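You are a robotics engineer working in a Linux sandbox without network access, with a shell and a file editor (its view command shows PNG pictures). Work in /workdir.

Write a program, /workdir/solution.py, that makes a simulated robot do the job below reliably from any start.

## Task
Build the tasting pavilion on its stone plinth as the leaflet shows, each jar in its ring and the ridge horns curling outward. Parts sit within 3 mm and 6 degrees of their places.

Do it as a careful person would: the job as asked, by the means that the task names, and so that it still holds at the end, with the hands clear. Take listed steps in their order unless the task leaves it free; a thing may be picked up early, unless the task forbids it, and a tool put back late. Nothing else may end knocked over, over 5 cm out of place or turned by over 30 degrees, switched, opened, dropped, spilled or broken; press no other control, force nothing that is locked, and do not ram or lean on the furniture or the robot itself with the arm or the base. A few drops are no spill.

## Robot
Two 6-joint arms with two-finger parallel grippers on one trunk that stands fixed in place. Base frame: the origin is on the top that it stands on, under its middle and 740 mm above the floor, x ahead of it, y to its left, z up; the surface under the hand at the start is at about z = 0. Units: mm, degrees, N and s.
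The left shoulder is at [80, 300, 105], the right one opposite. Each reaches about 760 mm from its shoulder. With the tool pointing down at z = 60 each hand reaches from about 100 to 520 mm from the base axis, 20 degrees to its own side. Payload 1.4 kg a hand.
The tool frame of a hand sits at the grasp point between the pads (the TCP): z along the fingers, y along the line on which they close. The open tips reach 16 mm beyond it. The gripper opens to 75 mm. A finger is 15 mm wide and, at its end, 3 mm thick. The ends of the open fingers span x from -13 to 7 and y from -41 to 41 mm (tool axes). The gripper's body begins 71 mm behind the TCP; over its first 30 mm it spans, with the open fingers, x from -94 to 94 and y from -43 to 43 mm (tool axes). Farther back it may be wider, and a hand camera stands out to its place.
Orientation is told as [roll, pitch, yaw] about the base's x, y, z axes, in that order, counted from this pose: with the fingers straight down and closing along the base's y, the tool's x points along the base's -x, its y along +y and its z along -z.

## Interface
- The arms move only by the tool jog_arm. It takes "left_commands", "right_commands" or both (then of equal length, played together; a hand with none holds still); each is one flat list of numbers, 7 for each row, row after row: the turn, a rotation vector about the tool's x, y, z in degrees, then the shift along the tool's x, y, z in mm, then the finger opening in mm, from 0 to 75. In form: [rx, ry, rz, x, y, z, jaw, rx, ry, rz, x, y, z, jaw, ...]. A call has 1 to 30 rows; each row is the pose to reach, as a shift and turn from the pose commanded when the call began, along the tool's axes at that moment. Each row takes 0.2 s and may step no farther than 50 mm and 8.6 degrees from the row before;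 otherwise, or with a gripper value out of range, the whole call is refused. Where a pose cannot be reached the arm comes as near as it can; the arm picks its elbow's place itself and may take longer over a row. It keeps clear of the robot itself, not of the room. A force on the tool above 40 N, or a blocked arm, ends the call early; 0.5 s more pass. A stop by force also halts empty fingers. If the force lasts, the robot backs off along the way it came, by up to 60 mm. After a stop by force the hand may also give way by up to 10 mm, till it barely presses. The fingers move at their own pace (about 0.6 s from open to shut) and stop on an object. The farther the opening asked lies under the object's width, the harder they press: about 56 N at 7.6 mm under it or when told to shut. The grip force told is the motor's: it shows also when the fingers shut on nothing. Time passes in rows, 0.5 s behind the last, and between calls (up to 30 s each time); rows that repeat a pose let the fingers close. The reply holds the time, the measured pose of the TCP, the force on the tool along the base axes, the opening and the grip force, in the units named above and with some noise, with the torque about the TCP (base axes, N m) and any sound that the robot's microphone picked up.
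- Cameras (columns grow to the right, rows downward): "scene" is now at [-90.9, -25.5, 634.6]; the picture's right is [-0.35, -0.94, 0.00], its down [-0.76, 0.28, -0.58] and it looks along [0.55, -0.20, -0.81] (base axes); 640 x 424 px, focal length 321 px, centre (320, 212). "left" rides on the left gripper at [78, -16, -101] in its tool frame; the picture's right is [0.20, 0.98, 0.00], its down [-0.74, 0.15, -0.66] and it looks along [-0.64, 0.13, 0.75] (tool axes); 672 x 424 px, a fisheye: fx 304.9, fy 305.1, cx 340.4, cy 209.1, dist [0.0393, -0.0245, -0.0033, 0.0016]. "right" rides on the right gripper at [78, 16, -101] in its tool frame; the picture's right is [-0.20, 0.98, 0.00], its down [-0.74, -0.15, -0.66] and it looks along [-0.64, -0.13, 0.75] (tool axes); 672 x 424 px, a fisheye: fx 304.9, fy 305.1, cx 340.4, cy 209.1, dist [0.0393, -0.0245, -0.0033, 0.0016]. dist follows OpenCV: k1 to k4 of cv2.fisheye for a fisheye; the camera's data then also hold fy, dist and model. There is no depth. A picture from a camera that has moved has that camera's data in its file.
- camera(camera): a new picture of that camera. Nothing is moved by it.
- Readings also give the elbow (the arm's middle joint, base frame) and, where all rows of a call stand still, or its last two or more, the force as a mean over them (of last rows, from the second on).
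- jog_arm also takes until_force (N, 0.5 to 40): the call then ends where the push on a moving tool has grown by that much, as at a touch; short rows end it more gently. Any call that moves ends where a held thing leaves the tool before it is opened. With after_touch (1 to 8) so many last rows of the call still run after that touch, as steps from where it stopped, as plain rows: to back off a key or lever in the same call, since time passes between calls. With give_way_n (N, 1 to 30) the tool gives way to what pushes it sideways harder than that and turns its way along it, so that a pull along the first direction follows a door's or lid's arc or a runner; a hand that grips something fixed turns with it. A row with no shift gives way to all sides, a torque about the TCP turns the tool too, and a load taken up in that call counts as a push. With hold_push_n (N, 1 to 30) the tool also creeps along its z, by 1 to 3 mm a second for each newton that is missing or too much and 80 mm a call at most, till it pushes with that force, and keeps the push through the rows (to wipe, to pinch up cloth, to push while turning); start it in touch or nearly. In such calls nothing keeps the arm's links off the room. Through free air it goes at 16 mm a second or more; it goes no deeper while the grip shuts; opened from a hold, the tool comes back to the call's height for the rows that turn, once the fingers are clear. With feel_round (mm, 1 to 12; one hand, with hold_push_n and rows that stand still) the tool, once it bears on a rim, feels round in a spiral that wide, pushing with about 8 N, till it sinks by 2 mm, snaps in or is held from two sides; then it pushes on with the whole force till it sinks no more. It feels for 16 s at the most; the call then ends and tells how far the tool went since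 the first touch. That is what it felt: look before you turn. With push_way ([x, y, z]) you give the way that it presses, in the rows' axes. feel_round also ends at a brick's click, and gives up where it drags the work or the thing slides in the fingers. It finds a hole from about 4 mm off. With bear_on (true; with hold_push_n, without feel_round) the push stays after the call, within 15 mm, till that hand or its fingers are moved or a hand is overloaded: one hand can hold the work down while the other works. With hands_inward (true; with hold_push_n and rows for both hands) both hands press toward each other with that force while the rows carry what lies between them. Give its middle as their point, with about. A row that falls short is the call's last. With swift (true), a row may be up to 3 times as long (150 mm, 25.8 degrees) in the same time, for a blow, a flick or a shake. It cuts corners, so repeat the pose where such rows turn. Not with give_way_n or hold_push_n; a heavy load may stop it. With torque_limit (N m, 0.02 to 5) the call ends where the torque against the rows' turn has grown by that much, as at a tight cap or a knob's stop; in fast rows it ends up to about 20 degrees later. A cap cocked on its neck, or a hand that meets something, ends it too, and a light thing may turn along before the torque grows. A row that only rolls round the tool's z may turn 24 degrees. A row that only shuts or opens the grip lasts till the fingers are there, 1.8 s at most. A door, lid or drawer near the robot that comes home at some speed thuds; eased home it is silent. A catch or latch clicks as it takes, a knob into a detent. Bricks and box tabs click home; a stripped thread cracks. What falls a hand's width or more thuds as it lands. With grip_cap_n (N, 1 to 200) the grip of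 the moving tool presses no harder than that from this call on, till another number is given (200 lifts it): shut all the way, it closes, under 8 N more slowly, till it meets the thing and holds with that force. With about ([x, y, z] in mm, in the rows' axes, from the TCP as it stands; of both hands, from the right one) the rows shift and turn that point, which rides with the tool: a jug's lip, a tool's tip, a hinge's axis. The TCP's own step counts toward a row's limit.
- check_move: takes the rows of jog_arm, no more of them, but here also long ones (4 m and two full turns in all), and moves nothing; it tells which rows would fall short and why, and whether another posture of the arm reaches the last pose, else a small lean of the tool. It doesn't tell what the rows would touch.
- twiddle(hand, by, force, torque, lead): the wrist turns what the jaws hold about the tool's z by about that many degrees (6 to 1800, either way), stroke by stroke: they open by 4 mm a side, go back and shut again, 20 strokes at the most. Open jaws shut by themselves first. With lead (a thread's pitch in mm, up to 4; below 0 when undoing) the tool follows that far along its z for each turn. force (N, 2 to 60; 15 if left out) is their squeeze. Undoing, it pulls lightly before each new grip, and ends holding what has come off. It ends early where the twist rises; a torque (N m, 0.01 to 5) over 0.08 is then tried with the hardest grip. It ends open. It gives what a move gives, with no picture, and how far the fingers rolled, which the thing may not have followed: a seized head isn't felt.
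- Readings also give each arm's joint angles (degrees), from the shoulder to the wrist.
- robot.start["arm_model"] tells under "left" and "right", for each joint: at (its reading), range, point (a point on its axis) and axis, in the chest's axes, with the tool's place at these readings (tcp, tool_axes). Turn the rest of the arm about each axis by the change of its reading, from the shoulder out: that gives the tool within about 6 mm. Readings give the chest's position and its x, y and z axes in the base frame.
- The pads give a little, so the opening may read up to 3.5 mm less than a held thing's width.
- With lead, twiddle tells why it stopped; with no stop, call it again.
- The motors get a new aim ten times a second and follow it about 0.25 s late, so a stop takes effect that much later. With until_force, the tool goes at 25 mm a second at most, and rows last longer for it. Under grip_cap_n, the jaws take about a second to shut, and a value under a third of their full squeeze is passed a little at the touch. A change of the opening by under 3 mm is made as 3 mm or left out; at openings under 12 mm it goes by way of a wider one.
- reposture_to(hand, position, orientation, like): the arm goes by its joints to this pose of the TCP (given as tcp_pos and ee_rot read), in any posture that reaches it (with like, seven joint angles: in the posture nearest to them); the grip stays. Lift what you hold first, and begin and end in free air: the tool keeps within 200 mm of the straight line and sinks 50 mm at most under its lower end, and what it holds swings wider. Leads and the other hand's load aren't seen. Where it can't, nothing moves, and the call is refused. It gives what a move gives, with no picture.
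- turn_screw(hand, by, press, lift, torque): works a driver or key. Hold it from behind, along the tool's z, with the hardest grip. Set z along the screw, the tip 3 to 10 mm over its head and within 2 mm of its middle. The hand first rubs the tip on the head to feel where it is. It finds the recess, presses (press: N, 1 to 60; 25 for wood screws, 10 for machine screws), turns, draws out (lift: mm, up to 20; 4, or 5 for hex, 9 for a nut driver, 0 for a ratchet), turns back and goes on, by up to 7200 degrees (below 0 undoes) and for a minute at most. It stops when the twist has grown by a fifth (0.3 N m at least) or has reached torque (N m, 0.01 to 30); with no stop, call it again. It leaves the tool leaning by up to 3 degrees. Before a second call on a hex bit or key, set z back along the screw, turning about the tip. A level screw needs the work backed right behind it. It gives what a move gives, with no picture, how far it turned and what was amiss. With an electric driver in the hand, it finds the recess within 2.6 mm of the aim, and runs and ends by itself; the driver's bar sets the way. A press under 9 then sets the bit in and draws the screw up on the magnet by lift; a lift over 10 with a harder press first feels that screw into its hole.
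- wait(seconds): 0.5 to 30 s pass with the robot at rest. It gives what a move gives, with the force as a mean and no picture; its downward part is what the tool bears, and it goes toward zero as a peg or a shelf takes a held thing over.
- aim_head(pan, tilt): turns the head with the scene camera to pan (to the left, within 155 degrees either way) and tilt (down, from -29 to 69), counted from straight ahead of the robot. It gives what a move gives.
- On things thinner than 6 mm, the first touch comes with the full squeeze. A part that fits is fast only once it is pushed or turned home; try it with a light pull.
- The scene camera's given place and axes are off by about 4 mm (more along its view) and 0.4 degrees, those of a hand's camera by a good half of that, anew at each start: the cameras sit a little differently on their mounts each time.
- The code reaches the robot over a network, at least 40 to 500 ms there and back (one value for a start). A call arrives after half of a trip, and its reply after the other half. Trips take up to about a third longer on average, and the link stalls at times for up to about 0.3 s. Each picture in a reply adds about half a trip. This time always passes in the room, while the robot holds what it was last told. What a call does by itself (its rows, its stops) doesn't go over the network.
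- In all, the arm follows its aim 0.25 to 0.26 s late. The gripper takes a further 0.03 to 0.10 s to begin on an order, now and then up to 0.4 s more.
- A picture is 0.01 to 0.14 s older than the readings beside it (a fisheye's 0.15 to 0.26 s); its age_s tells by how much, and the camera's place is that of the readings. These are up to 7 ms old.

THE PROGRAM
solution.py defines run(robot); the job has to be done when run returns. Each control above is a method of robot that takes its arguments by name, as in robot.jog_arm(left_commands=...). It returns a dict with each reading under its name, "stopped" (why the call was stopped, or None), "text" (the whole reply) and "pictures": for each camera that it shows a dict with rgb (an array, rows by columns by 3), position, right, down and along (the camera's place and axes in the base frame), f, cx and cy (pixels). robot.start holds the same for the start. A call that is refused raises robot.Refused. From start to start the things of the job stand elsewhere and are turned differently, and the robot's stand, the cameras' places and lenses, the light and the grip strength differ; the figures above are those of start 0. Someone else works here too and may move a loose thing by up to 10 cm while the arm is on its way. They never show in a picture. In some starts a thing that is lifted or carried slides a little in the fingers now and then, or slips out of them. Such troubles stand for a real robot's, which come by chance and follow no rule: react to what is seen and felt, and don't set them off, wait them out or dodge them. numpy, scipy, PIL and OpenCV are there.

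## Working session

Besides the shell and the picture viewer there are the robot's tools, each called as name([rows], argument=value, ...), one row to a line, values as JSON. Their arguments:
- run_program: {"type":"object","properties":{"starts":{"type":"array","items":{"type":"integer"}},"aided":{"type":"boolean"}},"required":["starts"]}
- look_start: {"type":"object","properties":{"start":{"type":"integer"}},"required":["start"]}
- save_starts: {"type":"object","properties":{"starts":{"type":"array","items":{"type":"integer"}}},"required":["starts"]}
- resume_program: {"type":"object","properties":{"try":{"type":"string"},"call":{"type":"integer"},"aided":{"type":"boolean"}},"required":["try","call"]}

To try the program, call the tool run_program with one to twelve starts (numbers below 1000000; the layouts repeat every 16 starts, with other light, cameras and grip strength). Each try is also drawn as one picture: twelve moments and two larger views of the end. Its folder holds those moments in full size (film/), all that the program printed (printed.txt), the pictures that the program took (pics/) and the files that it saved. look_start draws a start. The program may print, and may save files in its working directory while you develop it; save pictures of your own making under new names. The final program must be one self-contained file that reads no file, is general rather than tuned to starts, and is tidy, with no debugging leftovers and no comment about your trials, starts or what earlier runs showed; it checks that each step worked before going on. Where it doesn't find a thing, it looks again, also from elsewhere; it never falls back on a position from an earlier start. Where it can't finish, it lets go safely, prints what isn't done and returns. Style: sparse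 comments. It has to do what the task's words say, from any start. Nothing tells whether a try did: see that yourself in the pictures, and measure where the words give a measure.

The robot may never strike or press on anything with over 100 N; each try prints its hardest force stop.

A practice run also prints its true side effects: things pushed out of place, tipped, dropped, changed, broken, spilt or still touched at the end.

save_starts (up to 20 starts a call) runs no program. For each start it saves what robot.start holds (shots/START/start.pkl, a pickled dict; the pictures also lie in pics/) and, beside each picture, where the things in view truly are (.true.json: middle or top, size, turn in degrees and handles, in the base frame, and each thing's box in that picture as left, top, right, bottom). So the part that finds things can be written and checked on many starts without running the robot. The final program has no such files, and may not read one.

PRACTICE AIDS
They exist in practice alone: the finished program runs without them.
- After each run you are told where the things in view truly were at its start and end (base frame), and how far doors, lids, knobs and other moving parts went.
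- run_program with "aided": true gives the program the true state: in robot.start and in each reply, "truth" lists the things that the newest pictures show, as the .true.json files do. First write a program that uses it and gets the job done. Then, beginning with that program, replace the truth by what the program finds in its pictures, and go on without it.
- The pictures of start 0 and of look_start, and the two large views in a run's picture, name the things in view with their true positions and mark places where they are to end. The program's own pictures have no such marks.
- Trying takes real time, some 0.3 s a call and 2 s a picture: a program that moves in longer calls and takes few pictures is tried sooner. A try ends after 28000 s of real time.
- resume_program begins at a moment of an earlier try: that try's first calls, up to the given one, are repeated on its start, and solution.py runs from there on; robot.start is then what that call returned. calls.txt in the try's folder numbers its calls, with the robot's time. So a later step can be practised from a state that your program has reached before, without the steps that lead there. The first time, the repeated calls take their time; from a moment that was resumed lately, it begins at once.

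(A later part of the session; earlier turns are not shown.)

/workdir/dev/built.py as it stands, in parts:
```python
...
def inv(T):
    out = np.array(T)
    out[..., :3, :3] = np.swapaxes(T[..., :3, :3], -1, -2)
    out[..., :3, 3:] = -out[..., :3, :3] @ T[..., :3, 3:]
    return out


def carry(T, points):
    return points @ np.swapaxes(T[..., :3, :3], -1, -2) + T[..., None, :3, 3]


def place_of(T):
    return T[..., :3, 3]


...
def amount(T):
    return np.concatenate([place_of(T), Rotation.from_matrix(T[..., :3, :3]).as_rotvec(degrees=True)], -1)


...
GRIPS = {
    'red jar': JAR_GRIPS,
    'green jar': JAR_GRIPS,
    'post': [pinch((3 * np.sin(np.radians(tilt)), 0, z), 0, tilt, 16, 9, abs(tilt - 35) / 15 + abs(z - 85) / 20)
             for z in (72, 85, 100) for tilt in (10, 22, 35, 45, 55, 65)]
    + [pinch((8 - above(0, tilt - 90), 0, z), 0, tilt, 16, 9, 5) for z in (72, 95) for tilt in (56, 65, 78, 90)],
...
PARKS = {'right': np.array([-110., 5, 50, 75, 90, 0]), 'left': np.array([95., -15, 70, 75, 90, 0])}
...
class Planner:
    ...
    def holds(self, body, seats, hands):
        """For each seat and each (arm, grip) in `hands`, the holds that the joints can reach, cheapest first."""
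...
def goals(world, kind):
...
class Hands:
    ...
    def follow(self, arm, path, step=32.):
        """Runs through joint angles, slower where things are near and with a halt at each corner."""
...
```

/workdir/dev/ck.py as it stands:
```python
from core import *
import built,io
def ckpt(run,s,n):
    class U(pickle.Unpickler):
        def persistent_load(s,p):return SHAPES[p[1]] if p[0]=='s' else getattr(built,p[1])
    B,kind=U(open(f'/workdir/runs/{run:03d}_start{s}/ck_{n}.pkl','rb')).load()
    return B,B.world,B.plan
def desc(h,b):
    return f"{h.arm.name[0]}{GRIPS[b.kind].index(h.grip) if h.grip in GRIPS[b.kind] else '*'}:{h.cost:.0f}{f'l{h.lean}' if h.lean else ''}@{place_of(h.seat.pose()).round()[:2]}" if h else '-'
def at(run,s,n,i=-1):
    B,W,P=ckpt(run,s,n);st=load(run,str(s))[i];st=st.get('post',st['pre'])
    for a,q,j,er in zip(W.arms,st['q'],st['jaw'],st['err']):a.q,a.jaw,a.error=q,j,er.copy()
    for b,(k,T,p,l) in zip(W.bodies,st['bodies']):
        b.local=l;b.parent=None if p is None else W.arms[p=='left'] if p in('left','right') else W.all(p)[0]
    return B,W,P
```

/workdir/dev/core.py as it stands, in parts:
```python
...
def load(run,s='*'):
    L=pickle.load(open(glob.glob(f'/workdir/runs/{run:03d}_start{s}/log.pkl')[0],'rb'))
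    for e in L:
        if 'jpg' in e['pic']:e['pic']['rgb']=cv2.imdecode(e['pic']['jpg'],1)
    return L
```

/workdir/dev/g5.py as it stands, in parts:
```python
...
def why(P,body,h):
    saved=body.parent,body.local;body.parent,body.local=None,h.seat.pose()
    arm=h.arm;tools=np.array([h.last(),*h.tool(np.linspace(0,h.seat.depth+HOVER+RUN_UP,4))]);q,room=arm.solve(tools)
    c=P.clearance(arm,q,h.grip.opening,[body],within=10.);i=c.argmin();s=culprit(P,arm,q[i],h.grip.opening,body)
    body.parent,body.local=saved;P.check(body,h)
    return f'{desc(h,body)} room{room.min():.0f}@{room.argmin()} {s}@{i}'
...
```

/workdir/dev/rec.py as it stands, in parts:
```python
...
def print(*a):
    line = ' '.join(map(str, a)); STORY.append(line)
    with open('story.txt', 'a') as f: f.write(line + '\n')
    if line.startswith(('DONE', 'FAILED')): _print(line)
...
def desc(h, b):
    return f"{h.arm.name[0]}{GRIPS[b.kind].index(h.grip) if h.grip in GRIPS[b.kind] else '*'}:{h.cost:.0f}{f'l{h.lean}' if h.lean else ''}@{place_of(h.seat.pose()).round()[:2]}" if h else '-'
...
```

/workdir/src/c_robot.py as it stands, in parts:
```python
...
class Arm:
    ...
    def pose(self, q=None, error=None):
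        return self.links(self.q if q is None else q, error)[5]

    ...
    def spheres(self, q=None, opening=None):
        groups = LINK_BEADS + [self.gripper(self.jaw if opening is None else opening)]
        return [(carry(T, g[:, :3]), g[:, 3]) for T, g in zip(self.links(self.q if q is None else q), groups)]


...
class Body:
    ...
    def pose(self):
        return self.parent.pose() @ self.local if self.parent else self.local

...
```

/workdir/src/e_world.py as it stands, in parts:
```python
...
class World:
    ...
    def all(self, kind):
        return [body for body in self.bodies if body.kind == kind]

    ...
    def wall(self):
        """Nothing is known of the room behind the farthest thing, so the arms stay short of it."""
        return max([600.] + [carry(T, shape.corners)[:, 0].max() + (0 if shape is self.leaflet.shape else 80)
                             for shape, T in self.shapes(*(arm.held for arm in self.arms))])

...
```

run_program(starts=[7,13,16,67,68,75])

```text
start 7: the program ran to its end; ended at 850 s after 371 calls; force stops 0; side effects: joglo long1 is still touched; picture: runs/020_start7/film.png
truly, at the start (base frame, mm): teak post middle [307.0, 142.0, 79.0], turned -89.0 degrees; teak post middle [308.0, 82.0, 79.0], turned -89.0 degrees; teak post middle [309.0, 22.0, 79.0], turned -89.0 degrees; teak post middle [310.0, -38.0, 79.0], turned -89.0 degrees; jam tasting jar middle [550.0, -585.0, 32.0], turned 60.0 degrees; choco tasting jar middle [393.0, -639.0, 32.0], turned 21.0 degrees; long beam middle [364.0, -5.0, 6.0], turned -86.0 degrees; long beam middle [423.0, -21.0, 6.0], turned -89.0 degrees; short beam middle [473.0, -45.0, 6.0], turned -101.0 degrees; short beam middle [524.0, 9.0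, 6.0], turned 89.0 degrees; wide roof middle [234.0, -629.0, 31.0], turned 0.0 degrees; steep roof middle [546.0, -342.0, 37.0], turned 36.0 degrees; ridge horn middle [260.0, 0.0, 27.0], turned -89.0 degrees; ridge horn middle [261.0, -55.0, 27.0], turned -89.0 degrees; tasting sign middle [254.0, 110.0, 35.0], turned -89.0 degrees; stone plinth middle [307.0, -300.0, 21.0], turned -90.0 degrees
truly, at the end (base frame, mm): teak post middle [272.0, -230.0, 89.0], turned -180.0 degrees; teak post middle [272.0, -370.0, 89.0], turned -180.0 degrees; teak post middle [368.0, -230.0, 89.0], turned -180.0 degrees; teak post middle [368.0, -370.0, 89.0], turned -90.0 degrees; jam tasting jar middle [320.0, -272.0, 52.0], turned 80.0 degrees; choco tasting jar middle [320.0, -327.0, 52.0], turned 81.0 degrees; long beam middle [-67.0, -641.0, 347.0], turned 71.0 degrees; long beam middle [423.0, -21.0, 6.0], turned -89.0 degrees; short beam middle [473.0, -45.0, 6.0], turned -101.0 degrees; short beam middle [524.0, 9.0, 6.0], turned 89.0 degrees; wide roof middle [234.0, -629.0, 31.0], turned 0.0 degrees; steep roof middle [546.0, -342.0, 37.0], turned 36.0 degrees; ridge horn middle [259.0, 0.0, 27.0], turned -89.0 degrees; ridge horn middle [260.0, -55.0, 27.0], turned -89.0 degrees; tasting sign middle [254.0, 110.0, 35.0], turned -89.0 degrees
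DONE 371 850.0 937 ['Stopped: the long beam would not go into its place. Not done: long beam, long beam, short beam, short beam, wide roof, steep roof, horn, horn, sign.']

start 13: the program ran to its end; ended at 1515 s after 698 calls; force stops 0; side effects: none; picture: runs/020_start13/film.png
truly, at the start (base frame, mm): teak post middle [285.0, 125.0, 79.0], turned -91.0 degrees; teak post middle [285.0, 65.0, 79.0], turned -91.0 degrees; teak post middle [284.0, 5.0, 79.0], turned -91.0 degrees; teak post middle [283.0, -55.0, 79.0], turned -91.0 degrees; jam tasting jar middle [482.0, -523.0, 32.0], turned 82.0 degrees; choco tasting jar middle [620.0, -355.0, 32.0], turned 72.0 degrees; long beam middle [347.0, -3.0, 6.0], turned -92.0 degrees; long beam middle [145.0, 43.0, 6.0], turned -115.0 degrees; short beam middle [434.0, 48.0, 6.0], turned 128.0 degrees; short beam middle [488.0, -113.0, 6.0], turned -102.0 degrees; wide roof middle [208.0, -578.0, 31.0], turned 1.0 degrees; steep roof middle [572.0, -669.0, 37.0], turned -100.0 degrees; ridge horn middle [234.0, -15.0, 27.0], turned -91.0 degrees; ridge horn middle [233.0, -70.0, 27.0], turned -91.0 degrees; tasting sign middle [232.0, 96.0, 35.0], turned -91.0 degrees; stone plinth middle [307.0, -300.0, 21.0], turned -90.0 degrees
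truly, at the end (base frame, mm): teak post middle [272.0, -230.0, 89.0], turned -180.0 degrees; teak post middle [272.0, -370.0, 89.0], turned 180.0 degrees; teak post middle [368.0, -230.0, 89.0], turned -180.0 degrees; jam tasting jar middle [320.0, -272.0, 52.0], turned 111.0 degrees; choco tasting jar middle [320.0, -328.0, 52.0], turned 87.0 degrees; long beam middle [271.0, -300.0, 141.0], turned 90.0 degrees; long beam middle [368.0, -300.0, 141.0], turned 90.0 degrees; short beam middle [320.0, -230.0, 153.0], turned 0.0 degrees; wide roof middle [321.0, -300.0, 168.0], turned 90.0 degrees; steep roof middle [572.0, -669.0, 37.0], turned -100.0 degrees; ridge horn middle [234.0, -15.0, 27.0], turned -91.0 degrees; ridge horn middle [233.0, -70.0, 27.0], turned -91.0 degrees; tasting sign middle [232.0, 96.0, 35.0], turned -91.0 degrees
DONE 698 1509.8 1441 ['Stopped: the steep roof would not go into its place. Not done: steep roof, horn, horn, sign.']

start 16: the program ran to its end; ended at 1523 s after 720 calls; force stops 0; side effects: none; picture: runs/020_start16/film.png
truly, at the start (base frame, mm): teak post middle [294.0, 128.0, 79.0], turned -90.0 degrees; teak post middle [295.0, 68.0, 79.0], turned -90.0 degrees; teak post middle [295.0, 8.0, 79.0], turned -90.0 degrees; teak post middle [295.0, -52.0, 79.0], turned -90.0 degrees; jam tasting jar middle [503.0, -306.0, 32.0], turned 1.0 degrees; choco tasting jar middle [581.0, -364.0, 32.0], turned -53.0 degrees; long beam middle [403.0, 8.0, 6.0], turned -90.0 degrees; long beam middle [149.0, 156.0, 6.0], turned 92.0 degrees; short beam middle [479.0, 34.0, 6.0], turned 86.0 degrees; short beam middle [400.0, -119.0, 6.0], turned 5.0 degrees; wide roof middle [297.0, -621.0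, 31.0], turned 168.0 degrees; steep roof middle [562.0, -542.0, 37.0], turned 64.0 degrees; ridge horn middle [245.0, -13.0, 27.0], turned -90.0 degrees; ridge horn middle [245.0, -68.0, 27.0], turned -90.0 degrees; tasting sign middle [242.0, 98.0, 35.0], turned -90.0 degrees; stone plinth middle [307.0, -300.0, 21.0], turned -90.0 degrees
truly, at the end (base frame, mm): teak post middle [272.0, -230.0, 89.0], turned 180.0 degrees; teak post middle [272.0, -370.0, 89.0], turned -180.0 degrees; teak post middle [368.0, -230.0, 89.0], turned 180.0 degrees; teak post middle [368.0, -370.0, 89.0], turned -180.0 degrees; jam tasting jar middle [320.0, -272.0, 52.0], turned -2.0 degrees; choco tasting jar middle [321.0, -327.0, 52.0], turned -36.0 degrees; long beam middle [271.0, -300.0, 141.0], turned 90.0 degrees; short beam middle [320.0, -230.0, 153.0], turned 0.0 degrees; short beam middle [320.0, -370.0, 153.0], turned 0.0 degrees; wide roof middle [320.0, -300.0, 168.0], turned -89.0 degrees; steep roof middle [320.0, -300.0, 224.0], turned 91.0 degrees; ridge horn middle [321.0, -329.0, 266.0], turned -89.0 degrees; ridge horn middle [320.0, -271.0, 266.0], turned 91.0 degrees; tasting sign middle [225.0, -299.0, 45.0], turned -90.0 degrees
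DONE 720 1522.9 1654 ['The pavilion is built.']

start 67: the program ran to its end; ended at 1726 s after 757 calls; force stops 0; side effects: none; picture: runs/020_start67/film.png
truly, at the start (base frame, mm): teak post middle [178.0, 86.0, 79.0], turned -72.0 degrees; teak post middle [197.0, 29.0, 79.0], turned -72.0 degrees; teak post middle [215.0, -28.0, 79.0], turned -72.0 degrees; teak post middle [233.0, -85.0, 79.0], turned -72.0 degrees; jam tasting jar middle [413.0, -427.0, 32.0], turned 136.0 degrees; choco tasting jar middle [539.0, -323.0, 32.0], turned -171.0 degrees; long beam middle [172.0, 191.0, 6.0], turned -154.0 degrees; long beam middle [339.0, 35.0, 6.0], turned -92.0 degrees; short beam middle [380.0, -54.0, 6.0], turned 88.0 degrees; short beam middle [455.0, -297.0, 6.0], turned -78.0 degrees; wide roof middle [225.0, -656.0, 31.0], turned 137.0 degrees; steep roof middle [463.0, -597.0, 37.0], turned 52.0 degrees; ridge horn middle [174.0, -63.0, 27.0], turned -72.0 degrees; ridge horn middle [190.0, -115.0, 27.0], turned -72.0 degrees; tasting sign middle [137.0, 41.0, 35.0], turned -72.0 degrees; stone plinth middle [257.0, -300.0, 21.0], turned -90.0 degrees
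truly, at the end (base frame, mm): teak post middle [222.0, -230.0, 89.0], turned -180.0 degrees; teak post middle [222.0, -370.0, 89.0], turned 90.0 degrees; teak post middle [318.0, -230.0, 89.0], turned -90.0 degrees; jam tasting jar middle [269.0, -273.0, 52.0], turned 136.0 degrees; wide roof middle [271.0, -300.0, 168.0], turned -90.0 degrees; steep roof middle [271.0, -300.0, 224.0], turned 90.0 degrees; ridge horn middle [272.0, -330.0, 266.0], turned -90.0 degrees; ridge horn middle [272.0, -270.0, 266.0], turned 90.0 degrees; tasting sign middle [136.0, 42.0, 35.0], turned -72.0 degrees
DONE 757 1726.1 1853 ['Stopped: the sign would not go into its place. Not done: sign.']

start 68: the program ran to its end; ended at 1554 s after 740 calls; force stops 0; side effects: none; picture: runs/020_start68/film.png
truly, at the start (base frame, mm): teak post middle [265.0, 108.0, 79.0], turned -92.0 degrees; teak post middle [263.0, 48.0, 79.0], turned -92.0 degrees; teak post middle [261.0, -12.0, 79.0], turned -92.0 degrees; teak post middle [260.0, -72.0, 79.0], turned -92.0 degrees; jam tasting jar middle [539.0, -675.0, 32.0], turned -168.0 degrees; choco tasting jar middle [547.0, -493.0, 32.0], turned 117.0 degrees; long beam middle [391.0, 15.0, 6.0], turned 72.0 degrees; long beam middle [221.0, 251.0, 6.0], turned -163.0 degrees; short beam middle [455.0, 35.0, 6.0], turned -89.0 degrees; short beam middle [511.0, 88.0, 6.0], turned -90.0 degrees; wide roof middle [324.0, -594.0, 31.0], turned -61.0 degrees; steep roof middle [501.0, -251.0, 37.0], turned -159.0 degrees; ridge horn middle [211.0, -31.0, 27.0], turned -92.0 degrees; ridge horn middle [209.0, -86.0, 27.0], turned -92.0 degrees; tasting sign middle [211.0, 80.0, 35.0], turned -92.0 degrees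; stone plinth middle [307.0, -250.0, 21.0], turned -90.0 degrees
truly, at the end (base frame, mm): teak post middle [272.0, -180.0, 89.0], turned -180.0 degrees; teak post middle [272.0, -320.0, 89.0], turned 180.0 degrees; teak post middle [368.0, -320.0, 89.0], turned 180.0 degrees; jam tasting jar middle [319.0, -222.0, 52.0], turned -125.0 degrees; choco tasting jar middle [320.0, -277.0, 52.0], turned 145.0 degrees; long beam middle [273.0, -250.0, 141.0], turned 90.0 degrees; short beam middle [321.0, -321.0, 153.0], turned 180.0 degrees; wide roof middle [321.0, -250.0, 168.0], turned -89.0 degrees; steep roof middle [321.0, -251.0, 224.0], turned -89.0 degrees; ridge horn middle [321.0, -222.0, 266.0], turned 88.0 degrees; ridge horn middle [322.0, -280.0, 266.0], turned -89.0 degrees; tasting sign middle [225.0, -250.0, 45.0], turned -90.0 degrees
DONE 740 1553.6 1675 ['Not seen in place: wide roof, steep roof']

start 75: the program ran to its end; ended at 1596 s after 726 calls; force stops 0; side effects: none; picture: runs/020_start75/film.png
truly, at the start (base frame, mm): teak post middle [255.0, 172.0, 79.0], turned -91.0 degrees; teak post middle [253.0, 112.0, 79.0], turned -91.0 degrees; teak post middle [252.0, 52.0, 79.0], turned -91.0 degrees; teak post middle [250.0, -8.0, 79.0], turned -91.0 degrees; jam tasting jar middle [318.0, -431.0, 32.0], turned -128.0 degrees; choco tasting jar middle [468.0, -570.0, 32.0], turned 58.0 degrees; long beam middle [304.0, 39.0, 6.0], turned -91.0 degrees; long beam middle [103.0, -100.0, 6.0], turned 106.0 degrees; short beam middle [350.0, 154.0, 6.0], turned -87.0 degrees; short beam middle [498.0, -264.0, 6.0], turned -158.0 degrees; wide roof middle [144.0, -545.0, 31.0], turned -12.0 degrees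; steep roof middle [445.0, -381.0, 37.0], turned -118.0 degrees; ridge horn middle [201.0, 33.0, 27.0], turned -91.0 degrees; ridge horn middle [200.0, -22.0, 27.0], turned -91.0 degrees; tasting sign middle [201.0, 143.0, 35.0], turned -91.0 degrees; leaflet middle [485.0, 132.0, 133.0], turned -92.0 degrees
truly, at the end (base frame, mm): teak post middle [222.0, -320.0, 89.0], turned 180.0 degrees; teak post middle [222.0, -180.0, 89.0], turned 180.0 degrees; teak post middle [318.0, -180.0, 89.0], turned 180.0 degrees; teak post middle [318.0, -320.0, 89.0], turned -180.0 degrees; jam tasting jar middle [270.0, -222.0, 52.0], turned -112.0 degrees; choco tasting jar middle [270.0, -276.0, 52.0], turned 137.0 degrees; long beam middle [319.0, -250.0, 141.0], turned -90.0 degrees; long beam middle [222.0, -250.0, 141.0], turned 90.0 degrees; short beam middle [270.0, -179.0, 153.0], turned -180.0 degrees; short beam middle [271.0, -320.0, 153.0], turned 180.0 degrees; wide roof middle [271.0, -250.0, 168.0], turned 90.0 degrees; steep roof middle [271.0, -250.0, 224.0], turned 90.0 degrees; ridge horn middle [271.0, -279.0, 266.0], turned -90.0 degrees; ridge horn middle [271.0, -221.0, 266.0], turned 90.0 degrees; tasting sign middle [175.0, -250.0, 45.0], turned -90.0 degrees
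DONE 726 1595.5 1546 ['The pavilion is built.']
```

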